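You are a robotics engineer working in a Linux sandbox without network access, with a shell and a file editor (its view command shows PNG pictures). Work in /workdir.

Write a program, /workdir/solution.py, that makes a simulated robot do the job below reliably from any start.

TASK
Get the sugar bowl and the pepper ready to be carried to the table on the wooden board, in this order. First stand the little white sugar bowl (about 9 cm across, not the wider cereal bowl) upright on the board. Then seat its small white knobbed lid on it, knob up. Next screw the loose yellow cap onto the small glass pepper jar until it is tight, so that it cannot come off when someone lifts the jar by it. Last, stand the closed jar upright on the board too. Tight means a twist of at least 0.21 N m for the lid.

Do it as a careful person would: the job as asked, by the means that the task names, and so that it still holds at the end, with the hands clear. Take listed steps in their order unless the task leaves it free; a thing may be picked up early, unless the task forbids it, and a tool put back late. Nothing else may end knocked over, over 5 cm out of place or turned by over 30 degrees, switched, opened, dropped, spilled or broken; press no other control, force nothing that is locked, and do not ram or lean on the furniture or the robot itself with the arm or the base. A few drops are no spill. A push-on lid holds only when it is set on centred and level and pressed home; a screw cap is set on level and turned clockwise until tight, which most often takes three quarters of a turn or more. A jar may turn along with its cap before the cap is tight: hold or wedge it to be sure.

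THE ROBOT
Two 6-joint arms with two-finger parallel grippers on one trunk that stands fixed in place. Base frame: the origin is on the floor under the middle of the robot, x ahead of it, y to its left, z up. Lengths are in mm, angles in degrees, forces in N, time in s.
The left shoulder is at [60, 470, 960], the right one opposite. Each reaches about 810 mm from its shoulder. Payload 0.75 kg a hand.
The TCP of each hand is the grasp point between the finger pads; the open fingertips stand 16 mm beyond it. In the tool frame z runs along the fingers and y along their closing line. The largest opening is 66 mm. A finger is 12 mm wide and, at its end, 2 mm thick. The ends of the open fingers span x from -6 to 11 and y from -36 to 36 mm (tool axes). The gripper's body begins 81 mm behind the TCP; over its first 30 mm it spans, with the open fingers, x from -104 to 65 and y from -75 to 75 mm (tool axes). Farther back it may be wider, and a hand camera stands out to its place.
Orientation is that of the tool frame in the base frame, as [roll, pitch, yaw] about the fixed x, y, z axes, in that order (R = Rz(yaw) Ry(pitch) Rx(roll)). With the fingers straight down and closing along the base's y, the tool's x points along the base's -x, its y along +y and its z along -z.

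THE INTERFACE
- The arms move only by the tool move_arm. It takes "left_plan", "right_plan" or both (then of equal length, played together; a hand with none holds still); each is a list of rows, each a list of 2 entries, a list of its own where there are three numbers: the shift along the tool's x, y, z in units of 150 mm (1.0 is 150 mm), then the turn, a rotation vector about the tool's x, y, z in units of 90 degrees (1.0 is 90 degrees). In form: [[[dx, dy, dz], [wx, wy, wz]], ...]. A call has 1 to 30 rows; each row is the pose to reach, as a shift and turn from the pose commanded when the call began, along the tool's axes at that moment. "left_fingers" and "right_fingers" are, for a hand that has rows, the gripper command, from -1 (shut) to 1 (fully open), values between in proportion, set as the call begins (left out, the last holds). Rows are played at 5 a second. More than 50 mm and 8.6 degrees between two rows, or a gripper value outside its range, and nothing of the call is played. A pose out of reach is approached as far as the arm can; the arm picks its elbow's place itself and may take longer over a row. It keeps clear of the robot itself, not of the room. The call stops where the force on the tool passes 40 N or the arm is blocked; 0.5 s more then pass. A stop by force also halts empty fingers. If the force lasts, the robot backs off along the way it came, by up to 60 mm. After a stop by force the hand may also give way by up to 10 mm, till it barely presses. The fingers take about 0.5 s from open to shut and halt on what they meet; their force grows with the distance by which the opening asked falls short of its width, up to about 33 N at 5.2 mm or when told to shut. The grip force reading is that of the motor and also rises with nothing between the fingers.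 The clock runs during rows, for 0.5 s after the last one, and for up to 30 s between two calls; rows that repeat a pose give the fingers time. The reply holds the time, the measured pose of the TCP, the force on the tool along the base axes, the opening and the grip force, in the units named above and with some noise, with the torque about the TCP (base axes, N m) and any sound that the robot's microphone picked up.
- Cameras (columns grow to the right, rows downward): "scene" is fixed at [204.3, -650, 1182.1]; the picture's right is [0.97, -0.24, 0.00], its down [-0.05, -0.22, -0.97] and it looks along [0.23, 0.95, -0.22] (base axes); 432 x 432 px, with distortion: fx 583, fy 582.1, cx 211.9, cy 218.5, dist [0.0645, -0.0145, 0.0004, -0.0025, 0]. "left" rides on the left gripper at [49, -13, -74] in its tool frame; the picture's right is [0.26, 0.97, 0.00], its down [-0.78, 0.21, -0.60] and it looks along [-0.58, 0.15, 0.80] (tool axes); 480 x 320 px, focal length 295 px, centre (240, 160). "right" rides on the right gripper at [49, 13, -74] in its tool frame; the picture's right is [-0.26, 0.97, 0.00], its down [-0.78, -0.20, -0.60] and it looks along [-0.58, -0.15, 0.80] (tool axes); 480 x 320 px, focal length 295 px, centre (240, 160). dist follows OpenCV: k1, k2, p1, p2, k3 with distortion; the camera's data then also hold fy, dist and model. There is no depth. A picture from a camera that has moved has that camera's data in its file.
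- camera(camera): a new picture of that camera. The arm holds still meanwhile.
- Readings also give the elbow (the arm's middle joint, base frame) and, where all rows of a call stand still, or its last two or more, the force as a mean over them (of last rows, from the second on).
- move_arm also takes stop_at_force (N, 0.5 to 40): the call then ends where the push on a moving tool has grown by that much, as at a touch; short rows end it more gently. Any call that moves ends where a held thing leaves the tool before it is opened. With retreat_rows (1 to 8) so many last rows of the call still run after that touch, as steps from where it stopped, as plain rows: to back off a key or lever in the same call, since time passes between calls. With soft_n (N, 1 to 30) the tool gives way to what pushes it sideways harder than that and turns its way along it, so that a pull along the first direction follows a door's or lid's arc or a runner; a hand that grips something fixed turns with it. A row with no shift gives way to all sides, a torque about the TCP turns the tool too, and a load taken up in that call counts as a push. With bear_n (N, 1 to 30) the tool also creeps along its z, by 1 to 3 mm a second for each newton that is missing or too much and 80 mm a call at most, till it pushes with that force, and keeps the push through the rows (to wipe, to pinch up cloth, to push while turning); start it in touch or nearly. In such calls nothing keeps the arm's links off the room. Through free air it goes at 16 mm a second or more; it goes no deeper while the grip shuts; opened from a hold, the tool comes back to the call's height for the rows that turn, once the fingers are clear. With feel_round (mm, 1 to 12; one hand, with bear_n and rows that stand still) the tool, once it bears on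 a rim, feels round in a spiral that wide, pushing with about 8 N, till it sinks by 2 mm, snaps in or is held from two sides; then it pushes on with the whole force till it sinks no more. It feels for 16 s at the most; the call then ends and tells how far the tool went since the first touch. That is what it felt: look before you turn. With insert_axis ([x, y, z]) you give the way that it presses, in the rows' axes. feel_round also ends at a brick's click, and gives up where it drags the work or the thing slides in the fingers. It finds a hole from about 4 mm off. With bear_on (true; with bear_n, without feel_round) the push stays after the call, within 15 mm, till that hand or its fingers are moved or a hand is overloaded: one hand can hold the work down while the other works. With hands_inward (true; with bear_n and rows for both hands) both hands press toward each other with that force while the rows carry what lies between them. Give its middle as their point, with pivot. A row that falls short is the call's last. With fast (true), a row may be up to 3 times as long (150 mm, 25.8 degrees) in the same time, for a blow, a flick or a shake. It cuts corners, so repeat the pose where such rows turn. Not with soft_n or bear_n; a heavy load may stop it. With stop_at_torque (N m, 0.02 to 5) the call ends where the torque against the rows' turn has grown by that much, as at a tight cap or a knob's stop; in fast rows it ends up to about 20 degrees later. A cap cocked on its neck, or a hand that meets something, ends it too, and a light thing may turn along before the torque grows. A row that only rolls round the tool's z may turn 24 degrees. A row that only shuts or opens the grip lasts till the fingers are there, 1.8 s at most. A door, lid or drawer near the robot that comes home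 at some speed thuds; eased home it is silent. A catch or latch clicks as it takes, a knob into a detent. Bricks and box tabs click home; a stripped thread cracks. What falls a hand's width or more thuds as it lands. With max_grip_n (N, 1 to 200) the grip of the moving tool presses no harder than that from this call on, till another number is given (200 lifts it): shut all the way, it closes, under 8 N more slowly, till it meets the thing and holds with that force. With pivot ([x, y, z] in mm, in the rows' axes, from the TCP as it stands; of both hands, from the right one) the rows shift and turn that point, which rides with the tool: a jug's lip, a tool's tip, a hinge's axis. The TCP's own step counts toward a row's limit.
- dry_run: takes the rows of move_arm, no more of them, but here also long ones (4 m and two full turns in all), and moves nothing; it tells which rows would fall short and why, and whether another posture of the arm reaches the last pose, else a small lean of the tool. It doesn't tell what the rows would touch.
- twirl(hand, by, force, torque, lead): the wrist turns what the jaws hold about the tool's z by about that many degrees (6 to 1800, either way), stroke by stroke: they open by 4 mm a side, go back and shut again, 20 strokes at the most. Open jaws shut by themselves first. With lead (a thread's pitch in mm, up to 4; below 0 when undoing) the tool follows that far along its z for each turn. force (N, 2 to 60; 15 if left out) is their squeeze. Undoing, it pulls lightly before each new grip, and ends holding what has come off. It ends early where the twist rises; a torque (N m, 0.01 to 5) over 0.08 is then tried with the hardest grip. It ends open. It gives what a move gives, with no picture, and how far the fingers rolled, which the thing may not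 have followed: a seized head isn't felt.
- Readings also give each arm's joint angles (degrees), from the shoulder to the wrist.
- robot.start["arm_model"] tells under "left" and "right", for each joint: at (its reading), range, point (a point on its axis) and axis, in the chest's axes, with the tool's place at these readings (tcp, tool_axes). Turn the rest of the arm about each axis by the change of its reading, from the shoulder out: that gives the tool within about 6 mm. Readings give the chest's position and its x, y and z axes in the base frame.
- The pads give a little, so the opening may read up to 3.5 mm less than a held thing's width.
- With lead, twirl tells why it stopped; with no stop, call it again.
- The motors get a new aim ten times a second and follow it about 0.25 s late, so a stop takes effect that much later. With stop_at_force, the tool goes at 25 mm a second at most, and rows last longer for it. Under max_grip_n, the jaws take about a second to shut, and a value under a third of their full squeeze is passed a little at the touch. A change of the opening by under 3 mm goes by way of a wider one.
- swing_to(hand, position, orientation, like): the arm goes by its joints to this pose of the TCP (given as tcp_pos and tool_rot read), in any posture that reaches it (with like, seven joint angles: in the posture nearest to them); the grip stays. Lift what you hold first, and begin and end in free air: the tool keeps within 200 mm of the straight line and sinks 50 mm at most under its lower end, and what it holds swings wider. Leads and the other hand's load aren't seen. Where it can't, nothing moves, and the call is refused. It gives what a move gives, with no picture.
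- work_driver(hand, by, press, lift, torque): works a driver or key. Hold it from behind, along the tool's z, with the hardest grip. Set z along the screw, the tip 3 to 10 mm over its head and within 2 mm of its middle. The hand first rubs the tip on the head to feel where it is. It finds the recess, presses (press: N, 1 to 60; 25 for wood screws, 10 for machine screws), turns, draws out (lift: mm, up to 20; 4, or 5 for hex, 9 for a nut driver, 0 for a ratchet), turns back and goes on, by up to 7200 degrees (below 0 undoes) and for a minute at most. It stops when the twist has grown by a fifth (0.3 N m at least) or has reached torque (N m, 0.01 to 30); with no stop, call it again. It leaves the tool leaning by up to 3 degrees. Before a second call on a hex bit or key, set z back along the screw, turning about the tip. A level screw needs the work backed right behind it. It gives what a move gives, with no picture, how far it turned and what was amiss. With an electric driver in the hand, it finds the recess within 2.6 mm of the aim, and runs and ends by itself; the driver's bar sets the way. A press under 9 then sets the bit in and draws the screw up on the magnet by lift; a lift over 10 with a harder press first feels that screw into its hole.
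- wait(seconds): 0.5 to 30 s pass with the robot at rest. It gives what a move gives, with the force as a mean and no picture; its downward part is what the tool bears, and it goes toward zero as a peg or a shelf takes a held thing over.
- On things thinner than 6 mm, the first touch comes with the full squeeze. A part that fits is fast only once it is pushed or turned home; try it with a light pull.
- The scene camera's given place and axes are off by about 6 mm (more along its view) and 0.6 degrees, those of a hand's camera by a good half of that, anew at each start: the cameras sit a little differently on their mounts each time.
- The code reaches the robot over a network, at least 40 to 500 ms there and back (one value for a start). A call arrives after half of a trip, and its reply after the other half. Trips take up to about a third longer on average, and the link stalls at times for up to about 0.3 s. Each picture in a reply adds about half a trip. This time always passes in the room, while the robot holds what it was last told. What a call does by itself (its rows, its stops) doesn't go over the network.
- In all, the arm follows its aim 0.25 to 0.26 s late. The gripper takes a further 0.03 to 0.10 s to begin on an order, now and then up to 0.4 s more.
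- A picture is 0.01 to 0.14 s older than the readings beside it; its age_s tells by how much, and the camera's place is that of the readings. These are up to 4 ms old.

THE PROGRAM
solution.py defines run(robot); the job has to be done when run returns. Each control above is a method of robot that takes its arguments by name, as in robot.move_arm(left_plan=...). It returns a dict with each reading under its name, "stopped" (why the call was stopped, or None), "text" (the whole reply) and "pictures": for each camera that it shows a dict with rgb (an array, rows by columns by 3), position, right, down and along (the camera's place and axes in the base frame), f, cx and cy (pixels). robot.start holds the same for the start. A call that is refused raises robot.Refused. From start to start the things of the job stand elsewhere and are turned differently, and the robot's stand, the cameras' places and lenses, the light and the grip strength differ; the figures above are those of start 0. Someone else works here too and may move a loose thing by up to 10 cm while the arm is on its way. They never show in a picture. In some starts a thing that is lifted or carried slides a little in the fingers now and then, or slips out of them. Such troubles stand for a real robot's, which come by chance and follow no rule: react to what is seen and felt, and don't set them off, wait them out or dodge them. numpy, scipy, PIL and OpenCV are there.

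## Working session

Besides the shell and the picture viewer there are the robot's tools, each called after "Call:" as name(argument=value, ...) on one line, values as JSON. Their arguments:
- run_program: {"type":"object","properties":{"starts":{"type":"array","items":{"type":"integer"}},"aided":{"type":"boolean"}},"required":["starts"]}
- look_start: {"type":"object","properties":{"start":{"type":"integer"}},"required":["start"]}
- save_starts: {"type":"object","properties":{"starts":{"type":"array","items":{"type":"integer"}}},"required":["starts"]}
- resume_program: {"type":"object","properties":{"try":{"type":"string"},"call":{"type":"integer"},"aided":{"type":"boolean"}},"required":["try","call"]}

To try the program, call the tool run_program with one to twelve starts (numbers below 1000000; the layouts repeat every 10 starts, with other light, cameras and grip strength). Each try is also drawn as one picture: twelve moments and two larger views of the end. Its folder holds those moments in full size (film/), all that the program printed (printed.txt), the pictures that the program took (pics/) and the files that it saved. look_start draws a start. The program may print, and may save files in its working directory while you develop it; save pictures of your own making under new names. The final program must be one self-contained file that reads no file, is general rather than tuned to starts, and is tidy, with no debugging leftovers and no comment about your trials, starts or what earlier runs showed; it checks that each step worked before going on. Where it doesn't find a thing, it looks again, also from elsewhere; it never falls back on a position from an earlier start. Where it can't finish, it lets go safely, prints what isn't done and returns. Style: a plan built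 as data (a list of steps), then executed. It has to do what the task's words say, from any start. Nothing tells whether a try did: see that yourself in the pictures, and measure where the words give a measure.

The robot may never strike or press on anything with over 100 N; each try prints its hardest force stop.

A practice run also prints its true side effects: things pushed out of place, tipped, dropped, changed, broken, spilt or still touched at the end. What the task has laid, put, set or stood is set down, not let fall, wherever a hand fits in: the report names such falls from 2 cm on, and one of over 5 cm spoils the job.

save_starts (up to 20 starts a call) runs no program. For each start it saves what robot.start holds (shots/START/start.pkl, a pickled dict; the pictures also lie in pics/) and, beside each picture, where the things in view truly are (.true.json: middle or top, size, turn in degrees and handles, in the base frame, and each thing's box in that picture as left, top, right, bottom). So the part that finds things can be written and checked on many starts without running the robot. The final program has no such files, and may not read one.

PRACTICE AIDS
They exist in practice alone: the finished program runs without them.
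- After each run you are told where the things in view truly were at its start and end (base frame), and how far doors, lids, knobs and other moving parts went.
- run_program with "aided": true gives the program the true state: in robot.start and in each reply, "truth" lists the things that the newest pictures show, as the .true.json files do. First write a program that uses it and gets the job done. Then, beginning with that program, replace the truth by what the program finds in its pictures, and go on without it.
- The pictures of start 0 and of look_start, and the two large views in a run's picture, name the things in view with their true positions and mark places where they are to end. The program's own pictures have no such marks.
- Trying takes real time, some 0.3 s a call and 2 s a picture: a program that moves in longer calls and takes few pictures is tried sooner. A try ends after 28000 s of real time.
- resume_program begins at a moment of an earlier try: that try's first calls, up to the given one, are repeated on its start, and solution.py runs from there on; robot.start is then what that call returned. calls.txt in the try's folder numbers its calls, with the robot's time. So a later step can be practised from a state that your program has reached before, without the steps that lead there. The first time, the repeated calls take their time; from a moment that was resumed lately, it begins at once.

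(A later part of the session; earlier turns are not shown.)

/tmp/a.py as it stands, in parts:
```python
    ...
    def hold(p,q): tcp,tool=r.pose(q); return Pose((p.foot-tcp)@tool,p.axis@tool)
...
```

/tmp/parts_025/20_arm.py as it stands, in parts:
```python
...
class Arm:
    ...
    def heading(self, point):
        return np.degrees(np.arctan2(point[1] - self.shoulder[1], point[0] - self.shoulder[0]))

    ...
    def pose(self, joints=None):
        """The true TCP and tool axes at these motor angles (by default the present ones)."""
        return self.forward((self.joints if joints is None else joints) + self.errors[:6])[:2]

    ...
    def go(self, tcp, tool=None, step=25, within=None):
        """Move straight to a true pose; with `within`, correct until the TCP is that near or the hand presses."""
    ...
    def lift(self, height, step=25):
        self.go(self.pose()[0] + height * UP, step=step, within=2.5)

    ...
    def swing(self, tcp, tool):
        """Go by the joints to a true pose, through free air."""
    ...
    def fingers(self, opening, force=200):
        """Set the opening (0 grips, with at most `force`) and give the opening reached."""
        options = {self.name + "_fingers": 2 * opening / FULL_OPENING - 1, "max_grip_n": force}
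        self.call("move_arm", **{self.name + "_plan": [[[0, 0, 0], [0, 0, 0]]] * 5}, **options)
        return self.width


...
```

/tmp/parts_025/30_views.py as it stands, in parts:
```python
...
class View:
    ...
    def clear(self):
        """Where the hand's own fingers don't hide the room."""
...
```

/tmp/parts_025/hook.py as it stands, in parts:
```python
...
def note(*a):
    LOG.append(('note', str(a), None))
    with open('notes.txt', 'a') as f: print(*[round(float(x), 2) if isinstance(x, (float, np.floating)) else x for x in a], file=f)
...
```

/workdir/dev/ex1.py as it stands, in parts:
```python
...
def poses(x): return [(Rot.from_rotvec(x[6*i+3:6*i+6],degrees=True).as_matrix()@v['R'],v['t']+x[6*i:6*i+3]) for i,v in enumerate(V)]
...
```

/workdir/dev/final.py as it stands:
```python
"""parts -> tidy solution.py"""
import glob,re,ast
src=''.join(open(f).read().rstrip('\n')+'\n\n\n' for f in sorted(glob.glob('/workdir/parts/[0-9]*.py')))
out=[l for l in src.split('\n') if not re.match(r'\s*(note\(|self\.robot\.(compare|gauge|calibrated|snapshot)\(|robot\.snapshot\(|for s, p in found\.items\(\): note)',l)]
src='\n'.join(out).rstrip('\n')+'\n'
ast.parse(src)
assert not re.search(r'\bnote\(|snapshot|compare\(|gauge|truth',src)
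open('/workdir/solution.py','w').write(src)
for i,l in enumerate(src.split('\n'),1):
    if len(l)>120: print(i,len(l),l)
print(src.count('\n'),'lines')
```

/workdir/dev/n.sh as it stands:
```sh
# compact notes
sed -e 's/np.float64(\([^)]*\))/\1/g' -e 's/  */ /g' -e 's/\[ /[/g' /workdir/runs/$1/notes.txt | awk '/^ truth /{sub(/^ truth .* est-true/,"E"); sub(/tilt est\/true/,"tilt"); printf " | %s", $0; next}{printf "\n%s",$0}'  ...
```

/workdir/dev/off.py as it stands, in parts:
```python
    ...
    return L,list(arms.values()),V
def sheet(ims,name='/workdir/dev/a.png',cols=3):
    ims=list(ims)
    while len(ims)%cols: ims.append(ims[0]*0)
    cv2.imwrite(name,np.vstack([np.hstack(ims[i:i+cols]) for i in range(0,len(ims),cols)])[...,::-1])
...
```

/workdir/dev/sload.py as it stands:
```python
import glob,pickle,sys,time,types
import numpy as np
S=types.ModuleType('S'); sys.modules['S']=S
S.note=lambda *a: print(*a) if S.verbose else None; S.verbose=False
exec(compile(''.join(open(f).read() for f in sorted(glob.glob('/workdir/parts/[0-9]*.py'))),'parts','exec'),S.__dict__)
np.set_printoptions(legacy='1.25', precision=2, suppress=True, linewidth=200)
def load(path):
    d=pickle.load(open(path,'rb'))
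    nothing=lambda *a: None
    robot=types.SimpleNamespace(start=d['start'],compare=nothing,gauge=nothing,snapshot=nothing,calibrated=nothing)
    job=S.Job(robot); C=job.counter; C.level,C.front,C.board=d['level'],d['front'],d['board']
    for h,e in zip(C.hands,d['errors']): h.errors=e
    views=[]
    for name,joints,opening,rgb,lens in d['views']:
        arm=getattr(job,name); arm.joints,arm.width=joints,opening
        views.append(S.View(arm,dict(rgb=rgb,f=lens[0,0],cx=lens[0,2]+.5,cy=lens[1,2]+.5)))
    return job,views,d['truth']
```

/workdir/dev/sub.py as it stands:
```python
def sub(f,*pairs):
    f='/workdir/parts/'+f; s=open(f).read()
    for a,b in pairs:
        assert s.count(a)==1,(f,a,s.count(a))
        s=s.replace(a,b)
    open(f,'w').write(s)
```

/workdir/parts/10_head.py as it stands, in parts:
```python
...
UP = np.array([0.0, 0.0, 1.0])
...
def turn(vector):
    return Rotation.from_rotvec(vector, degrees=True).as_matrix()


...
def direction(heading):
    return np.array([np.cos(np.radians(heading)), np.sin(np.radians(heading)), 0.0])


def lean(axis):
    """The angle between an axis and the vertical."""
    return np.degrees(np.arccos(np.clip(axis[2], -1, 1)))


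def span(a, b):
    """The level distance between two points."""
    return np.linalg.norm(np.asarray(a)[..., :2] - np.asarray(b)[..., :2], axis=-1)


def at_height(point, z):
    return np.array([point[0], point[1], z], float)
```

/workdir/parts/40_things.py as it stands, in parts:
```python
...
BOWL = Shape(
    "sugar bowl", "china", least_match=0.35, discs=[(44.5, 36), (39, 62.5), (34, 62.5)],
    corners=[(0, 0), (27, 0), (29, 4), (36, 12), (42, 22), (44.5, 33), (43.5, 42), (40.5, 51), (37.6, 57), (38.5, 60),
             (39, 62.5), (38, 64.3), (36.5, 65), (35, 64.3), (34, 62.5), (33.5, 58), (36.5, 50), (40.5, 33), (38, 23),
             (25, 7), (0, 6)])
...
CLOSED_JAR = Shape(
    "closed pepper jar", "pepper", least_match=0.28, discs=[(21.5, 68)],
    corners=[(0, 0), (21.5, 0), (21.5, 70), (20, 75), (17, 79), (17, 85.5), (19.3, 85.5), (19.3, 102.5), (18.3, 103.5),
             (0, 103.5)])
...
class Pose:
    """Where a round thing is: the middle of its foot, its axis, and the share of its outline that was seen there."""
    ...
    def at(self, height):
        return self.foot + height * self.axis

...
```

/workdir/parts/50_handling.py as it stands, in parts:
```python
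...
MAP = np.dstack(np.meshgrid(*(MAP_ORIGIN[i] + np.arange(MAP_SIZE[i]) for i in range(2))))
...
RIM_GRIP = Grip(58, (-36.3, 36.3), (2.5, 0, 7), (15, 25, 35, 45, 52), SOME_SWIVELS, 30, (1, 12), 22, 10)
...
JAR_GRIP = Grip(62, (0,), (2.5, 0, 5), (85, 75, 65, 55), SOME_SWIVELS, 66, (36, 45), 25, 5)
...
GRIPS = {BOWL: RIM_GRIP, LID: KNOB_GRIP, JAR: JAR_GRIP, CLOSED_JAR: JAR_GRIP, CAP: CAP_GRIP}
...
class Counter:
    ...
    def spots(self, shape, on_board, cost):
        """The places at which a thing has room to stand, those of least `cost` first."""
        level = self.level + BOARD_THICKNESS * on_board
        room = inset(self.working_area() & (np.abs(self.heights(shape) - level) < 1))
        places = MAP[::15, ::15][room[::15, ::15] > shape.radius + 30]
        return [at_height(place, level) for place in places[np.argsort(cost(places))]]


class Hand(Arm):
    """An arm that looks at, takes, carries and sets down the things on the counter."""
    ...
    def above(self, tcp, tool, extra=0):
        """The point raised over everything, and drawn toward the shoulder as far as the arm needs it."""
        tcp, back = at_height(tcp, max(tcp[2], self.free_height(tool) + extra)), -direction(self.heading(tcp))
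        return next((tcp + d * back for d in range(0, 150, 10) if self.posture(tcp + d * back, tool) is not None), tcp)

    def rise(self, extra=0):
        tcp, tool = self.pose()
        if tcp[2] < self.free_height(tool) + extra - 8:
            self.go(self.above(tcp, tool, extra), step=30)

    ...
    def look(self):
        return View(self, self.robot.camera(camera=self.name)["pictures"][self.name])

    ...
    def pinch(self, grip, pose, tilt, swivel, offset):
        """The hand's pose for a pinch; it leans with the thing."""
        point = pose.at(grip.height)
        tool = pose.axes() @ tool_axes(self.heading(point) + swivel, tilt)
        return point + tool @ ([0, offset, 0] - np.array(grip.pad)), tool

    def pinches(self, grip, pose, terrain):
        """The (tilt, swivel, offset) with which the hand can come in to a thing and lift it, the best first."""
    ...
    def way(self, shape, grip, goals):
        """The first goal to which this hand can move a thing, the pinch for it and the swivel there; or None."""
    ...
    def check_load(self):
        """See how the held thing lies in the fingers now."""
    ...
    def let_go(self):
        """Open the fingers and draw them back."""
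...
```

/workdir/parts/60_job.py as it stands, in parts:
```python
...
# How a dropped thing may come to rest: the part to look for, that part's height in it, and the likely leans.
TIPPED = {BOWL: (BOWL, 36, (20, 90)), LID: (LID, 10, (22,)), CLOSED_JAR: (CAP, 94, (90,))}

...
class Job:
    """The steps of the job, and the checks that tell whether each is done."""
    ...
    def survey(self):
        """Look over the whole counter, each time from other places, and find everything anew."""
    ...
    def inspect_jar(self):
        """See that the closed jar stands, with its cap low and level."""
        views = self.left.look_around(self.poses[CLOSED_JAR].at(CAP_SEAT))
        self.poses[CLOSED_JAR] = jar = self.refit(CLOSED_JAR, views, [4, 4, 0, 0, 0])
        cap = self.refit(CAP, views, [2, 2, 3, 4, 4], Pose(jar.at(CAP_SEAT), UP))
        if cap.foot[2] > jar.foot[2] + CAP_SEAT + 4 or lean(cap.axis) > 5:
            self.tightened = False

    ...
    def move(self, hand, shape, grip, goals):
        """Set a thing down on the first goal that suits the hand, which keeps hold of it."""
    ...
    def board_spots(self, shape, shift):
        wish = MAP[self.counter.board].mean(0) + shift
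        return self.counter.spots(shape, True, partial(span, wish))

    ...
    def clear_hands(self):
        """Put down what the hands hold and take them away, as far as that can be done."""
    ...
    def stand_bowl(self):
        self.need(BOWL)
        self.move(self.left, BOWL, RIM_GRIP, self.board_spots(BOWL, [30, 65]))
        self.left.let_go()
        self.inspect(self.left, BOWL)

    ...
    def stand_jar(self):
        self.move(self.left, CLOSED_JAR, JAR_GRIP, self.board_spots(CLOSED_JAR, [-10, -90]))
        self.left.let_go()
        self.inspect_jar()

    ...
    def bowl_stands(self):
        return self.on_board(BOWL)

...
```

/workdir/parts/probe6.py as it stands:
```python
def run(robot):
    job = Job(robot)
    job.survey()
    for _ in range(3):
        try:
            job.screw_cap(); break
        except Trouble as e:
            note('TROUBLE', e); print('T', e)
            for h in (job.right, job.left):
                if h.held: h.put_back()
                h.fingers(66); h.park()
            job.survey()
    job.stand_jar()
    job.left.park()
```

Call:
resume_program(try="029_start4471", call=339, aided=true)

```text
start 4471: the program ran to its end; ended at 955 s after 75 calls; force stops 0; side effects: none; picture: runs/035_start4471/film.png
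truly, at the start (base frame, mm): sugar bowl middle [500.0, -50.0, 882.0], turned 90.0 degrees; chopping board top [435.0, 200.0, 872.0], turned 90.0 degrees; sugar bowl lid middle [348.0, -55.0, 868.0], turned -118.0 degrees; spice jar middle [435.0, -162.0, 900.0], turned -63.0 degrees; lid middle [430.0, -240.0, 859.0], turned 90.0 degrees; wooden board middle [435.0, 200.0, 861.0], turned 90.0 degrees; spoon middle [600.0, -180.0, 859.0], turned 94.0 degrees; mug middle [650.0, -400.0, 897.0], turned 150.0 degrees; rice cooker heat dial middle [713.0, -180.0, 902.0], turned to 210.0 degrees (shut 210.0, open 0.0); cereal bowl middle [640.0, 40.0, 884.0], turned -90.0 degrees; kitchen scale tare button middle [624.0, 205.0, 869.0], slid to -0.0 (shut 0.0, open 2.0); top bench drawer middle [511.0, 79.0, 706.0], slid to 0.0 (shut 0.0, open 400.0)
truly, at the end (base frame, mm): sugar bowl middle [466.0, 257.0, 904.0], turned 128.0 degrees; chopping board top [435.0, 200.0, 872.0], turned 90.0 degrees; sugar bowl lid middle [466.0, 257.0, 948.0], turned -84.0 degrees; spice jar middle [418.0, 106.0, 922.0], turned 117.0 degrees; wooden board middle [435.0, 200.0, 861.0], turned 90.0 degrees; lid middle [418.0, 106.0, 967.0], turned 8.0 degrees; lid middle [650.0, 435.0, 1014.0], turned -90.0 degrees; rice jar middle [650.0, 435.0, 934.0], turned -90.0 degrees; mug middle [650.0, -400.0, 897.0], turned 150.0 degrees; tongs middle [596.0, -614.0, 865.0], turned 90.0 degrees
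truly, parts that move: rice cooker heat dial turns from 210 (shut) to 0 (open) degrees: 210 at the start, 210 to 210 on the way, 210 at the end; kitchen scale tare button slides from 0 (shut) to 2 (open) mm: -0 at the start, -0 to -0 on the way, -0 at the end; top bench drawer slides from 0 (shut) to 400 (open) mm: 0 at the start, 0 to 0 on the way, 0 at the end; middle bench drawer slides from 0 (shut) to 400 (open) mm: 0 at the start, 0 to 0 on the way, 0 at the end
Done.
```

```bash
cd /workdir && sh dev/n.sh 035_start4471 190 | grep -v "^ find\|^found\|^front\|snapshot\|carry cost" | sed -n 4,20p; cat > parts/probe10.py <<'EOF'
def run(robot):
    job = Job(robot); job.survey(); L = job.left
    take, tr = Hand.take, track
    def slid(self, *a):
        take(self, *a); self.fingers(60); self.go(self.pose()[0] + 22 * UP, step=4, within=1); self.fingers(0); note('STAGED', self.width)
    Hand.take = slid
    job.stand_jar(); note('SLID DONE')
    Hand.take = take
    globals()['track'] = lambda *a: replace(tr(*a), match=0.1)
    job.move(L, CLOSED_JAR, JAR_GRIP, job.board_spots(CLOSED_JAR, [-40, -40])); L.let_go(); job.inspect_jar(); job.clear_hands()
EOF
python3 dev/res2.py 4471 1 parts/probe10.py
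```

```text
tipped closed pepper jar [456.1 66.3 891.6] [-75.1 65.9 2.7] 0.58 | E [4.2 -0.6 -1. ] tilt 88.4 90 true [413.0, 101.0, 894.0] yaw -131.0
transfer left closed pepper jar [456.1 66.3 891.6] -> [425. 105. 872.] [65, 180, 0] 0
 confirm 0.68
take closed pepper jar [65, 180, 0] shift [-0.5 0.9 -0.5] match 0.68 | E [3.8 0.3 -1.5] tilt 88.4 90 true [413.0, 101.0, 894.0] yaw -131.0
 confirm 0.59
take closed pepper jar [65, 180, 0] shift [-0.3 0.7 -0.1] match 0.59 | E [3.9 0.2 -1.2] tilt 88.4 90 true [413.0, 101.0, 894.0] yaw -131.0
 at grasp [0.4 -0.2 0.2]
 width 41.2 moved by grip [0.6 -0.5 -0.3]
 track [0.1 -0.2 0.1] 0.71
 in hand closed pepper jar shift [-0. -0. 0.3] axis [-43.2 37.7 1.8] match 0.71 width 41.2 | E [6.2 -1.6 2.3] tilt 0.4 2 true [419.0, 107.0, 1109.0] yaw 117.0
 track [0.1 -0.1 0. ] 0.69
 in hand closed pepper jar shift [-0. 0. -0.1] axis [-43.2 37.7 1.8] match 0.69 width 41.2 | E [5.6 -3.4 2.2] tilt 0.2 2 true [420.0, 110.0, 944.0] yaw 118.0
 over [-1. 0.5 6. ] [2.5 -0.5 5.9]
 down [0.7 -1.8 0.9] [-0.1 -1.3 9. ]
refit closed pepper jar 3 shift [-1.9 1.1 0. ] axis [0. 0. 57.3] match 0.56 | E [5.8 -1.7 1.8] tilt 0.0 0 true [418.0, 106.0, 922.0] yaw 117.0
refit yellow cap 3 shift [-0. 0.1 -1. ] axis [-0.2 -0.1 57.3] match 0.79 | E [5.7 -1.7 -1.4] tilt 0.2 0 true [418.0, 106.0, 967.0] yaw 8.0
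refit sugar bowl's lid 3 shift [0.3 0.2 -0.6] axis [1.2 -0.4 57.3] match 0.65 | E [7.6 -2.4 0.8] tilt 1.3 0 true [466.0, 257.0, 948.0] yaw -84.0
```

Call:
resume_program(try="029_start4471", call=303, aided=true)

```text
start 4471: the program ran to its end; ended at 945 s after 114 calls; force stops 0; side effects: none; picture: runs/036_start4471/film.png
truly, at the start (base frame, mm): sugar bowl middle [500.0, -50.0, 882.0], turned 90.0 degrees; chopping board top [435.0, 200.0, 872.0], turned 90.0 degrees; sugar bowl lid middle [348.0, -55.0, 868.0], turned -118.0 degrees; spice jar middle [435.0, -162.0, 900.0], turned -63.0 degrees; lid middle [430.0, -240.0, 859.0], turned 90.0 degrees; wooden board middle [435.0, 200.0, 861.0], turned 90.0 degrees; spoon middle [600.0, -180.0, 859.0], turned 94.0 degrees; mug middle [650.0, -400.0, 897.0], turned 150.0 degrees; rice cooker heat dial middle [713.0, -180.0, 902.0], turned to 210.0 degrees (shut 210.0, open 0.0); cereal bowl middle [640.0, 40.0, 884.0], turned -90.0 degrees; kitchen scale tare button middle [624.0, 205.0, 869.0], slid to -0.0 (shut 0.0, open 2.0); top bench drawer middle [511.0, 79.0, 706.0], slid to 0.0 (shut 0.0, open 400.0)
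truly, at the end (base frame, mm): sugar bowl middle [466.0, 257.0, 904.0], turned 128.0 degrees; chopping board top [435.0, 200.0, 872.0], turned 90.0 degrees; sugar bowl lid middle [466.0, 257.0, 948.0], turned -84.0 degrees; spice jar middle [389.0, 165.0, 922.0], turned -35.0 degrees; lid middle [389.0, 165.0, 967.0], turned -144.0 degrees; wooden board middle [435.0, 200.0, 861.0], turned 90.0 degrees; lid middle [650.0, 435.0, 1014.0], turned -90.0 degrees; rice jar middle [650.0, 435.0, 934.0], turned -90.0 degrees; mug middle [650.0, -400.0, 897.0], turned 150.0 degrees; tongs middle [596.0, -614.0, 865.0], turned 90.0 degrees
truly, parts that move: rice cooker heat dial turns from 210 (shut) to 0 (open) degrees: 210 at the start, 210 to 210 on the way, 210 at the end; kitchen scale tare button slides from 0 (shut) to 2 (open) mm: -0 at the start, -0 to -0 on the way, -0 at the end; top bench drawer slides from 0 (shut) to 400 (open) mm: 0 at the start, 0 to 0 on the way, 0 at the end; middle bench drawer slides from 0 (shut) to 400 (open) mm: 0 at the start, 0 to 0 on the way, 0 at the end
```

```bash
cd /workdir && sh dev/n.sh 036_start4471 170 | grep -v "^ find\|^found\|^front\|snapshot\|carry cost\|band\|^take" | sed -n 3,40p; cat > parts/probe11.py <<'EOF'
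_plain = run
def run(robot):
    job = Job(robot); job.survey(); L = job.left; C = job.counter
    pose = job.poses[BOWL]
    L.take(BOWL, RIM_GRIP, L.way(BOWL, RIM_GRIP, job.board_spots(BOWL, [30, 65]))[1])
    L.lift(40, step=4); L.check_load()
    tcp, tool = L.pose()
    tool = tool @ turn([0, -80, 0])
    centre = L.hold.at(36)
    goal = at_height(pose.foot + [-20, 10, 0], C.level + 75)
    note('tip to', lean(-tool[:, 2]), lean(tool @ L.hold.axis))
    L.go(goal - tool @ centre, tool, step=8, within=2)
    L.go(goal - 27 * UP - tool @ centre, tool, step=4, within=2)
    L.let_go(); robot.wait(seconds=3); job.clear_hands()
    L.look(); note('STAGED', robot.n, robot.truth['sugar bowl']); print(robot.n, robot.truth['sugar bowl'])
EOF
python3 dev/res2.py 80452 0 parts/probe11.py
```

```text
transfer left closed pepper jar [413.3 -152.5 848.2] -> [425. 105. 871.4] [75, 0, 0] 0
 at grasp [-1. -0.7 0.3]
 width 41.6 moved by grip [-0.9 -0.9 0.1]
STAGED 38.9
 track [7.1 4.3 6.7] 0.18
 in hand closed pepper jar shift [-0.1 0. -22. ] axis [0.2 -0. 57.3] match 1.0 width 37.3 | E [4.6 -1. 2.6] tilt 0.4 2 true [408.0, -152.0, 907.0] yaw -54.0
 track [6.9 4.8 6.2] 0.16
 in hand closed pepper jar shift [0. 0. 0.] axis [0.2 -0. 57.3] match 1.0 width 37.3 | E [4.6 -0.6 2.7] tilt 0.2 2 true [414.0, -13.0, 946.0] yaw -46.0
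 track [7. 2.8 4.1] 0.17
 in hand closed pepper jar shift [0. 0. 0.] axis [0.2 -0. 57.3] match 1.0 width 37.3 | E [5.6 -1. 2.3] tilt 0.0 2 true [419.0, 107.0, 945.0] yaw -38.0
 over [-0.1 0.1 6.6] [-5.8 5.5 4.1]
 down [4. -3.9 1.5] [-4.9 4.4 26. ]
refit closed pepper jar 3 shift [-3.5 3.8 0. ] axis [0. 0. 57.3] match 0.6 | E [5.6 -0.1 1.2] tilt 0.0 0 true [420.0, 105.0, 922.0] yaw -38.0
refit yellow cap 3 shift [0.1 -0.3 -0.9] axis [0.2 1.4 57.3] match 0.78 | E [5.7 -0.2 -2. ] tilt 1.4 0 true [420.0, 105.0, 967.0] yaw -146.0
SLID DONE
transfer left closed pepper jar [425.6 104.9 871.4] -> [395. 165. 871.4] [85, 0, 0] 0
 at grasp [0.9 -0.8 -0.9]
 width 41.3 moved by grip [1.6 -1.1 -1.1]
 track [-0.1 0.1 0.1] 0.99
 in hand closed pepper jar shift [-0.1 0. -22. ] axis [0.1 -0. 57.3] match 1.0 width 41.3 | E [4.5 -0.9 -21.9] tilt 0.3 0 true [422.0, 105.0, 933.0] yaw -37.0
 track [-0. 0. 0.1] 0.97
 in hand closed pepper jar shift [0. 0. 0.] axis [0.1 -0. 57.3] match 1.0 width 41.3 | E [5.5 -0.3 -21.7] tilt 0.3 0 true [390.0, 165.0, 971.0] yaw -35.0
 over [-0.3 -0.4 6.8] [-0.9 -0.4 3.6]
 down [-0.7 -0.7 -22.4] [0.3 1.3 8.5]
refit closed pepper jar 3 shift [0. 0.3 0. ] axis [0. 0. 57.3] match 0.59 | E [5.3 -0.4 1.2] tilt 0.0 0 true [389.0, 165.0, 922.0] yaw -35.0
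refit yellow cap 3 shift [0.3 0.2 -1.7] axis [-0.8 0.4 57.3] match 0.78 | E [5.5 -0.2 -2.8] tilt 0.9 0 true [389.0, 165.0, 967.0] yaw -144.0
real {'wait': 4, 'move_arm': 468, 'camera': 51, 'swing_to': 57} total 2231.5 cpu 28.19
```

Call:
run_program(starts=[80452], aided=true)

```text
start 80452: the program ran to its end; ended at 124 s after 53 calls; force stops 0; side effects: sugar bowl tipped; sugar bowl is still touched; chopping board is still touched; picture: runs/037_start80452/film.png
truly, at the start (base frame, mm): sugar bowl middle [448.0, -17.0, 882.0], turned -91.0 degrees; chopping board top [435.0, 250.0, 872.0], turned 90.0 degrees; sugar bowl lid middle [344.0, -11.0, 868.0], turned 178.0 degrees; spice jar middle [386.0, -121.0, 900.0], turned 119.0 degrees; lid middle [430.0, -190.0, 859.0], turned 90.0 degrees; wooden board middle [435.0, 250.0, 861.0], turned 90.0 degrees; spoon middle [600.0, -130.0, 859.0], turned 94.0 degrees; cereal bowl middle [640.0, 90.0, 884.0], turned -90.0 degrees; kitchen scale tare button middle [624.0, 255.0, 869.0], slid to -0.0 (shut 0.0, open 2.0); top bench drawer middle [511.0, 129.0, 706.0], slid to 0.0 (shut 0.0, open 400.0)
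truly, at the end (base frame, mm): sugar bowl middle [431.0, -10.0, 943.0], turned -126.0 degrees; chopping board top [436.0, 249.0, 872.0], turned 90.0 degrees; spice jar middle [386.0, -121.0, 900.0], turned 119.0 degrees; lid middle [430.0, -190.0, 859.0], turned 90.0 degrees; spoon middle [600.0, -130.0, 859.0], turned 94.0 degrees; wooden board middle [436.0, 249.0, 861.0], turned 90.0 degrees; cereal bowl middle [640.0, 90.0, 884.0], turned -90.0 degrees; top bench drawer middle [511.0, 129.0, 706.0], slid to 0.0 (shut 0.0, open 400.0); rice cooker heat dial middle [713.0, -130.0, 902.0], turned to 210.0 degrees (shut 210.0, open 0.0); kitchen scale tare button middle [624.0, 255.0, 869.0], slid to -0.0 (shut 0.0, open 2.0); tongs middle [595.0, -564.0, 865.0], turned 90.0 degrees; mug middle [650.0, -350.0, 897.0], turned 150.0 degrees
truly, parts that move: kitchen scale tare button slides from 0 (shut) to 2 (open) mm: -0 at the start, -0 to -0 on the way, -0 at the end; top bench drawer slides from 0 (shut) to 400 (open) mm: 0 at the start, 0 to 0 on the way, 0 at the end; rice cooker heat dial turns from 210 (shut) to 0 (open) degrees: 210 at the start, 210 to 210 on the way, 210 at the end
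Traceback (most recent call last):
  File "solution.py", line 1542, in run
    try: _run(_Spy(robot))
         ~~~~^^^^^^^^^^^^^
  File "solution.py", line 1495, in run
    L.go(goal - 27 * UP - tool @ centre, tool, step=4, within=2)
    ~~~~^^^^^^^^^^^^^^^^^^^^^^^^^^^^^^^^^^^^^^^^^^^^^^^^^^^^^^^^
  File "solution.py", line 230, in go
    self.follow(self.line(tcp, tool, step))
    ~~~~~~~~~~~^^^^^^^^^^^^^^^^^^^^^^^^^^^^
  File "solution.py", line 198, in follow
    self.check(self.play(path[first:first + 28]))
    ~~~~~~~~~~^^^^^^^^^^^^^^^^^^^^^^^^^^^^^^^^^^^
  File "solution.py", line 156, in check
    raise Trouble(f"the {self.name} hand was {reply['stopped'].split(';')[0]}")
<run_path>.Trouble: the left hand was stopped in row 3 (left hand): the arm was blocked (hand on something outside)
```

```bash
cd /workdir && cat > /tmp/t3.py <<'EOF'
import sys; sys.path.insert(0,'/workdir/dev')
from sload import *
job,views,T=load('runs/031_start80452/survey33.pkl'); C=job.counter; z=C.level
base={S.JAR:S.Pose(np.array([386.,-121,z]),S.UP),S.CAP:S.Pose(np.array([430.,-190,z]),S.UP),S.CEREAL_BOWL:S.Pose(np.array([640.,90,z]),S.UP),S.LID:S.Pose(np.array([344.,-11,z]),S.UP)}
for shape,h,r,places in((S.BOWL,36,44.5,((460,0,0),(460,130,22),(460,260,22))),(S.CLOSED_JAR,50,21.5,((420,-100,0),(420,0,0),(420,130,22)))):
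  for x,y,up in places:
    out=[]
    for hd in range(0,360,45):
        C.poses.clear(); C.poses.update(base if shape is S.BOWL else {S.CEREAL_BOWL:base[S.CEREAL_BOWL],S.BOWL:S.Pose(np.array([470.,315,z+22]),S.UP)})
        a=S.direction(hd); C.poses[shape]=S.Pose(np.array([x,y,z+up+r])-h*a,a); g=S.GRIPS[shape]
        w=job.left.way(shape,g,job.board_spots(shape,[30,65] if shape is S.BOWL else [-10,-90]))
        if w: out.append(f'{hd}:L{w[1][0]}'); continue
        sp=C.spots(shape,False,lambda p:S.span(p,[440,-40]))
        w=job.right.way(shape,g,sp[:10]); out.append(f'{hd}:R{w[1][0]}' if w else f'{hd}:--')
    print(shape.name,x,y,*out,flush=True)
EOF
timeout 400 python3 /tmp/t3.py
cat > parts/probe11.py <<'EOF'
def run(robot):
    job = Job(robot); job.survey(); L = job.left; C = job.counter
    pose = job.poses[BOWL]; grip = replace(RIM_GRIP, tilts=(45,), offsets=(36.3,))
    L.take(BOWL, grip, L.way(BOWL, grip, job.board_spots(BOWL, [30, 65]))[1])
    terrain = C.terrain(L, BOWL)
    for hd in (160, 180, 135, 200, 0, 45, 90):
        lying = Pose(np.array([440, 200, C.level + 22 + 46]) - 36 * direction(hd), direction(hd))
        choice = next((c for c in L.pinches(grip, lying, terrain) if abs((L.heading(lying.foot) + c[1] - hd + 180) % 360 - 180) < 9), None)
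        if choice: break
    tcp, tool = L.pinch(grip, lying, *choice)
    L.lift(10, step=4); L.rise(60); L.swing(L.above(tcp, tool, 60), tool); L.go(tcp + 20 * UP, tool, step=10, within=2); L.go(tcp, tool, step=4)
    L.let_go(); robot.wait(seconds=3); job.clear_hands()
    L.look(); print(hd, choice, robot.n, robot.truth['sugar bowl'])
EOF
python3 dev/res2.py 80452 0 parts/probe11.py
```

```text
sugar bowl 460 0 0:-- 45:-- 90:L45 135:L35 180:L45 225:-- 270:R35 315:R45
sugar bowl 460 130 0:-- 45:L25 90:L15 135:L15 180:L15 225:L35 270:L52 315:R45
sugar bowl 460 260 0:L52 45:L15 90:L25 135:L15 180:L15 225:L35 270:L25 315:--
closed pepper jar 420 -100 0:R85 45:R85 90:L55 135:L55 180:R85 225:-- 270:R85 315:R85
closed pepper jar 420 0 0:-- 45:-- 90:L85 135:L75 180:L85 225:R75 270:R85 315:--
closed pepper jar 420 130 0:L85 45:L85 90:L85 135:-- 180:L85 225:L85 270:L85 315:L85
```

Call:
run_program(starts=[80452], aided=true)

```text
start 80452: the program ran to its end; ended at 149 s after 61 calls; force stops 0; side effects: none; picture: runs/038_start80452/film.png
truly, at the start (base frame, mm): sugar bowl middle [448.0, -17.0, 882.0], turned -91.0 degrees; chopping board top [435.0, 250.0, 872.0], turned 90.0 degrees; sugar bowl lid middle [344.0, -11.0, 868.0], turned 178.0 degrees; spice jar middle [386.0, -121.0, 900.0], turned 119.0 degrees; lid middle [430.0, -190.0, 859.0], turned 90.0 degrees; wooden board middle [435.0, 250.0, 861.0], turned 90.0 degrees; spoon middle [600.0, -130.0, 859.0], turned 94.0 degrees; cereal bowl middle [640.0, 90.0, 884.0], turned -90.0 degrees; kitchen scale tare button middle [624.0, 255.0, 869.0], slid to -0.0 (shut 0.0, open 2.0); top bench drawer middle [511.0, 129.0, 706.0], slid to 0.0 (shut 0.0, open 400.0)
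truly, at the end (base frame, mm): sugar bowl middle [503.0, 187.0, 904.0], turned 126.0 degrees; chopping board top [435.0, 250.0, 872.0], turned 90.0 degrees; sugar bowl lid middle [344.0, -11.0, 868.0], turned 178.0 degrees; spice jar middle [386.0, -121.0, 900.0], turned 119.0 degrees; wooden board middle [435.0, 250.0, 861.0], turned 90.0 degrees; lid middle [430.0, -190.0, 859.0], turned 90.0 degrees; rice jar middle [650.0, 485.0, 934.0], turned -90.0 degrees; tongs middle [595.0, -564.0, 865.0], turned 90.0 degrees; mug middle [650.0, -350.0, 897.0], turned 150.0 degrees; kitchen scale tare button middle [624.0, 255.0, 869.0], slid to -0.0 (shut 0.0, open 2.0)
truly, parts that move: kitchen scale tare button slides from 0 (shut) to 2 (open) mm: -0 at the start, -0 to -0 on the way, -0 at the end; top bench drawer slides from 0 (shut) to 400 (open) mm: 0 at the start, 0 to 0 on the way, 0 at the end; rice cooker heat dial turns from 210 (shut) to 0 (open) degrees: 210 at the start, 210 to 210 on the way, 210 at the end
160 [45, -165, 36.3] 61 {'name': 'sugar bowl', 'centre': [503.0, 187.0, 904.0], 'size': [89.0, 89.0, 65.0], 'yaw': 126.0, 'tilt': 0, 'foot_top_z': [872.0, 937.0]}
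```

```bash
cd /workdir && python3 - <<'EOF'
import sys; sys.path.insert(0,'dev')
from sub import sub
sub('60_job.py',('BOWL: (BOWL, 36, (20, 90))','BOWL: (BOWL, 36, (20, 100))'))
sub('probe11.py',('lying = Pose(np.array([440, 200, C.level + 22 + 46]) - 36 * direction(hd), direction(hd))','axis = 0.96 * direction(hd) - 0.28 * UP; lying = Pose(np.array([440, 200, C.level + 22 + 44]) - 36 * axis, axis)'),
('tilts=(45,)','tilts=(52,)'),("def run(robot):","_plain = run\ndef run(robot):"),
("robot.truth['sugar bowl'])","robot.truth['sugar bowl'])\n    if robot.truth['sugar bowl']['tilt'] > 30: note('RECOVER'); _plain(robot)"))
EOF
python3 dev/res2.py 80452 0 parts/probe11.py
```

```text
(no output)
```

Call:
run_program(starts=[80452], aided=true)

```text
start 80452: the program ran to its end; ended at 101 s after 39 calls; force stops 0; side effects: none; picture: runs/039_start80452/film.png
truly, at the start (base frame, mm): sugar bowl middle [448.0, -17.0, 882.0], turned -91.0 degrees; chopping board top [435.0, 250.0, 872.0], turned 90.0 degrees; sugar bowl lid middle [344.0, -11.0, 868.0], turned 178.0 degrees; spice jar middle [386.0, -121.0, 900.0], turned 119.0 degrees; lid middle [430.0, -190.0, 859.0], turned 90.0 degrees; wooden board middle [435.0, 250.0, 861.0], turned 90.0 degrees; spoon middle [600.0, -130.0, 859.0], turned 94.0 degrees; cereal bowl middle [640.0, 90.0, 884.0], turned -90.0 degrees; kitchen scale tare button middle [624.0, 255.0, 869.0], slid to -0.0 (shut 0.0, open 2.0); top bench drawer middle [511.0, 129.0, 706.0], slid to 0.0 (shut 0.0, open 400.0)
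truly, at the end (base frame, mm): sugar bowl middle [465.0, -90.0, 882.0], turned -90.0 degrees; chopping board top [435.0, 250.0, 872.0], turned 90.0 degrees; sugar bowl lid middle [344.0, -11.0, 868.0], turned 178.0 degrees; spice jar middle [386.0, -121.0, 900.0], turned 119.0 degrees; cereal bowl middle [640.0, 90.0, 884.0], turned -90.0 degrees; wooden board middle [435.0, 250.0, 861.0], turned 90.0 degrees; spoon middle [600.0, -130.0, 859.0], turned 94.0 degrees; lid middle [430.0, -190.0, 859.0], turned 90.0 degrees; top bench drawer middle [511.0, 129.0, 706.0], slid to 0.0 (shut 0.0, open 400.0); kitchen scale tare button middle [624.0, 255.0, 869.0], slid to -0.0 (shut 0.0, open 2.0); rice cooker heat dial middle [713.0, -130.0, 902.0], turned to 210.0 degrees (shut 210.0, open 0.0); kitchen scale middle [710.0, 310.0, 859.0], turned -90.0 degrees; tongs middle [595.0, -564.0, 865.0], turned 90.0 degrees; mug middle [650.0, -350.0, 897.0], turned 150.0 degrees; rice cooker middle [843.0, -130.0, 945.0], turned -90.0 degrees; rice cooker lid middle [843.0, -130.0, 1065.0], turned -90.0 degrees
truly, parts that move: kitchen scale tare button slides from 0 (shut) to 2 (open) mm: -0 at the start, -0 to -0 on the way, -0 at the end; top bench drawer slides from 0 (shut) to 400 (open) mm: 0 at the start, 0 to 0 on the way, 0 at the end; rice cooker heat dial turns from 210 (shut) to 0 (open) degrees: 210 at the start, 210 to 210 on the way, 210 at the end
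Traceback (most recent call last):
  File "solution.py", line 1542, in run
    try: _run(_Spy(robot))
         ~~~~^^^^^^^^^^^^^
  File "solution.py", line 1487, in run
    L.take(BOWL, grip, L.way(BOWL, grip, job.board_spots(BOWL, [30, 65]))[1])
    ~~~~~~^^^^^^^^^^^^^^^^^^^^^^^^^^^^^^^^^^^^^^^^^^^^^^^^^^^^^^^^^^^^^^^^^^^
  File "solution.py", line 904, in take
    seen = self.confirm(shape, pose)
  File "solution.py", line 892, in confirm
    raise Trouble(f"the {shape.name} isn't where it was")
<run_path>.Trouble: the sugar bowl isn't where it was
```

```bash
cd /workdir && python3 - <<'EOF'
import sys; sys.path.insert(0,'dev')
from sub import sub
sub('probe11.py',('''    L.take(BOWL, grip, L.way(BOWL, grip, job.board_spots(BOWL, [30, 65]))[1])
''','''    for _ in range(3):
        try: L.take(BOWL, grip, next(L.pinches(grip, job.poses[BOWL], C.terrain(L, BOWL)))); break
        except Trouble: job.clear_hands(); job.survey()
'''))
EOF
python3 dev/res2.py 80452 0 parts/probe11.py
```

```text
(no output)
```

Call:
resume_program(try="038_start80452", call=61, aided=true)

```text
start 80452: the program ran to its end; ended at 258 s after 47 calls; force stops 0; side effects: sugar bowl was dropped, not set down; sugar bowl was let fall 10 cm into its place; picture: runs/040_start80452/film.png
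truly, at the start (base frame, mm): sugar bowl middle [448.0, -17.0, 882.0], turned -91.0 degrees; chopping board top [435.0, 250.0, 872.0], turned 90.0 degrees; sugar bowl lid middle [344.0, -11.0, 868.0], turned 178.0 degrees; spice jar middle [386.0, -121.0, 900.0], turned 119.0 degrees; lid middle [430.0, -190.0, 859.0], turned 90.0 degrees; wooden board middle [435.0, 250.0, 861.0], turned 90.0 degrees; spoon middle [600.0, -130.0, 859.0], turned 94.0 degrees; cereal bowl middle [640.0, 90.0, 884.0], turned -90.0 degrees; kitchen scale tare button middle [624.0, 255.0, 869.0], slid to -0.0 (shut 0.0, open 2.0); top bench drawer middle [511.0, 129.0, 706.0], slid to 0.0 (shut 0.0, open 400.0)
truly, at the end (base frame, mm): sugar bowl middle [588.0, 200.0, 892.0], turned 138.0 degrees; chopping board top [435.0, 250.0, 872.0], turned 90.0 degrees; sugar bowl lid middle [344.0, -11.0, 868.0], turned 178.0 degrees; spice jar middle [386.0, -121.0, 900.0], turned 119.0 degrees; wooden board middle [435.0, 250.0, 861.0], turned 90.0 degrees; kitchen scale tare button middle [624.0, 255.0, 869.0], slid to -0.0 (shut 0.0, open 2.0); cereal bowl middle [640.0, 90.0, 884.0], turned -90.0 degrees; kitchen scale middle [710.0, 310.0, 859.0], turned -90.0 degrees; rice jar middle [650.0, 485.0, 934.0], turned -90.0 degrees; top bench drawer middle [511.0, 129.0, 706.0], slid to 0.0 (shut 0.0, open 400.0); spoon middle [600.0, -130.0, 859.0], turned 94.0 degrees; tongs middle [595.0, -564.0, 865.0], turned 90.0 degrees; rice cooker heat dial middle [713.0, -130.0, 902.0], turned to 210.0 degrees (shut 210.0, open 0.0); measuring jug middle [920.0, 210.0, 922.0], turned 180.0 degrees; mug middle [650.0, -350.0, 897.0], turned 150.0 degrees
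truly, parts that move: kitchen scale tare button slides from 0 (shut) to 2 (open) mm: -0 at the start, -0 to -0 on the way, -0 at the end; top bench drawer slides from 0 (shut) to 400 (open) mm: 0 at the start, 0 to 0 on the way, 0 at the end; rice cooker heat dial turns from 210 (shut) to 0 (open) degrees: 210 at the start, 210 to 210 on the way, 210 at the end; middle bench drawer slides from 0 (shut) to 400 (open) mm: 0 at the start, 0 to 0 on the way, 0 at the end
Traceback (most recent call last):
  File "solution.py", line 1544, in run
    try: _run(_Spy(robot))
         ~~~~^^^^^^^^^^^^^
  File "solution.py", line 1496, in run
    L.lift(10, step=4); L.rise(60); L.swing(L.above(tcp, tool, 60), tool); L.go(tcp + 20 * UP, tool, step=10, within=2); L.go(tcp, tool, step=4)
                                    ~~~~~~~^^^^^^^^^^^^^^^^^^^^^^^^^^^^^^
  File "solution.py", line 266, in swing
    self.follow([self.joints + share * (goal - self.joints) for share in ease(int(np.ceil(1.3 * 5 * pace)) + 1)])
    ~~~~~~~~~~~^^^^^^^^^^^^^^^^^^^^^^^^^^^^^^^^^^^^^^^^^^^^^^^^^^^^^^^^^^^^^^^^^^^^^^^^^^^^^^^^^^^^^^^^^^^^^^^^^^
  File "solution.py", line 198, in follow
    self.check(self.play(path[first:first + 28]))
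    ~~~~~~~~~~^^^^^^^^^^^^^^^^^^^^^^^^^^^^^^^^^^^
  File "solution.py", line 156, in check
    raise Trouble(f"the {self.name} hand was {reply['stopped'].split(';')[0]}")
<run_path>.Trouble: the left hand was stopped in row 1 (left hand): the held thing left the tool
```

```bash
cd /workdir && python3 dev/res2.py 2 0 parts/probe11.py
```

```text
(no output)
```

Call:
run_program(starts=[2], aided=true)

```text
start 2: the program ran to its end; ended at 147 s after 64 calls; force stops 0; side effects: none; picture: runs/041_start2/film.png
truly, at the start (base frame, mm): sugar bowl middle [448.0, -17.0, 882.0], turned -91.0 degrees; chopping board top [435.0, 250.0, 872.0], turned 90.0 degrees; sugar bowl lid middle [344.0, -11.0, 868.0], turned 178.0 degrees; spice jar middle [386.0, -121.0, 900.0], turned 119.0 degrees; wooden board middle [435.0, 250.0, 861.0], turned 90.0 degrees; lid middle [430.0, -190.0, 859.0], turned 90.0 degrees; kitchen scale tare button middle [624.0, 255.0, 869.0], slid to -0.0 (shut 0.0, open 2.0); cereal bowl middle [640.0, 90.0, 884.0], turned -90.0 degrees; spoon middle [600.0, -130.0, 859.0], turned 94.0 degrees; top bench drawer middle [511.0, 129.0, 706.0], slid to 0.0 (shut 0.0, open 400.0)
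truly, at the end (base frame, mm): sugar bowl middle [511.0, 216.0, 904.0], turned 150.0 degrees; chopping board top [435.0, 250.0, 872.0], turned 90.0 degrees; sugar bowl lid middle [344.0, -11.0, 868.0], turned 178.0 degrees; spice jar middle [386.0, -121.0, 900.0], turned 119.0 degrees; wooden board middle [435.0, 250.0, 861.0], turned 90.0 degrees; lid middle [430.0, -190.0, 859.0], turned 90.0 degrees; rice jar middle [650.0, 485.0, 934.0], turned -90.0 degrees; tongs middle [596.0, -564.0, 865.0], turned 90.0 degrees; mug middle [650.0, -350.0, 897.0], turned 150.0 degrees; kitchen scale tare button middle [624.0, 255.0, 869.0], slid to -0.0 (shut 0.0, open 2.0)
truly, parts that move: kitchen scale tare button slides from 0 (shut) to 2 (open) mm: -0 at the start, -0 to -0 on the way, -0 at the end; top bench drawer slides from 0 (shut) to 400 (open) mm: 0 at the start, 0 to 0 on the way, 0 at the end; rice cooker heat dial turns from 210 (shut) to 0 (open) degrees: 210 at the start, 210 to 210 on the way, 210 at the end
180 [52, -150, 36.3] 64 {'name': 'sugar bowl', 'centre': [511.0, 216.0, 904.0], 'size': [89.0, 89.0, 65.0], 'yaw': 150.0, 'tilt': 0, 'foot_top_z': [872.0, 937.0]}
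```

```bash
cd /workdir && cat > parts/probe11.py <<'EOF'
_plain = run
def run(robot):
    job = Job(robot); L = job.left; C = job.counter
    for out in (12, 20, 4):
        job.survey()
        edge = MAP[C.board & (np.abs(MAP[..., 0] - 460) < 3)][:, 1].min()
        try:
            job.move(L, BOWL, RIM_GRIP, [np.array([460., edge - out, C.level + 22])]); L.let_go(); robot.wait(seconds=2)
        except Trouble as e: print(e)
        job.clear_hands(); L.look(); robot.camera(camera='scene'); print(out, robot.n, robot.truth['sugar bowl'])
        if robot.truth['sugar bowl']['tilt'] > 8: break
    else: return
    note('RECOVER'); job.survey(); job.stand_bowl(); job.clear_hands(); print(job.bowl_stands())
EOF
python3 dev/res2.py 2 0 parts/probe11.py
```

```text
(no output)
```

Call:
run_program(starts=[2], aided=true)

```text
start 2: the program ran to its end; ended at 293 s after 142 calls; force stops 0; side effects: none; picture: runs/042_start2/film.png
truly, at the start (base frame, mm): sugar bowl middle [448.0, -17.0, 882.0], turned -91.0 degrees; chopping board top [435.0, 250.0, 872.0], turned 90.0 degrees; sugar bowl lid middle [344.0, -11.0, 868.0], turned 178.0 degrees; spice jar middle [386.0, -121.0, 900.0], turned 119.0 degrees; wooden board middle [435.0, 250.0, 861.0], turned 90.0 degrees; lid middle [430.0, -190.0, 859.0], turned 90.0 degrees; kitchen scale tare button middle [624.0, 255.0, 869.0], slid to -0.0 (shut 0.0, open 2.0); cereal bowl middle [640.0, 90.0, 884.0], turned -90.0 degrees; spoon middle [600.0, -130.0, 859.0], turned 94.0 degrees; top bench drawer middle [511.0, 129.0, 706.0], slid to 0.0 (shut 0.0, open 400.0)
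truly, at the end (base frame, mm): sugar bowl middle [471.0, 308.0, 904.0], turned -102.0 degrees; chopping board top [435.0, 250.0, 872.0], turned 90.0 degrees; sugar bowl lid middle [344.0, -11.0, 868.0], turned 178.0 degrees; spice jar middle [386.0, -121.0, 900.0], turned 119.0 degrees; wooden board middle [435.0, 250.0, 861.0], turned 90.0 degrees; lid middle [430.0, -190.0, 859.0], turned 90.0 degrees; rice jar middle [650.0, 485.0, 934.0], turned -90.0 degrees; tongs middle [596.0, -564.0, 865.0], turned 90.0 degrees; mug middle [650.0, -350.0, 897.0], turned 150.0 degrees; kitchen scale tare button middle [624.0, 255.0, 869.0], slid to -0.0 (shut 0.0, open 2.0)
truly, parts that move: kitchen scale tare button slides from 0 (shut) to 2 (open) mm: -0 at the start, -0 to -0 on the way, -0 at the end; top bench drawer slides from 0 (shut) to 400 (open) mm: 0 at the start, 0 to 0 on the way, 0 at the end; rice cooker heat dial turns from 210 (shut) to 0 (open) degrees: 210 at the start, 210 to 210 on the way, 210 at the end
12 72 {'name': 'sugar bowl', 'centre': [456.0, 39.0, 892.0], 'size': [89.0, 89.0, 65.0], 'yaw': -102.0, 'tilt': 28, 'foot_top_z': [839.0, 945.0]}
True
```

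```bash
cd /workdir && python3 dev/final.py && python3 -c "import solution" && wc -l solution.py parts/*.py
```

```text
1431 lines
  1431 solution.py
    56 parts/10_head.py
   224 parts/20_arm.py
   161 parts/30_views.py
   229 parts/40_things.py
   382 parts/50_handling.py
   412 parts/60_job.py
    47 parts/hook.py
    31 parts/probe1.py
    10 parts/probe10.py
    13 parts/probe11.py
    16 parts/probe2.py
    32 parts/probe3.py
    27 parts/probe4.py
    21 parts/probe5.py
    14 parts/probe6.py
    18 parts/probe7.py
    24 parts/probe8.py
     3 parts/probe9.py
  3151 total
```

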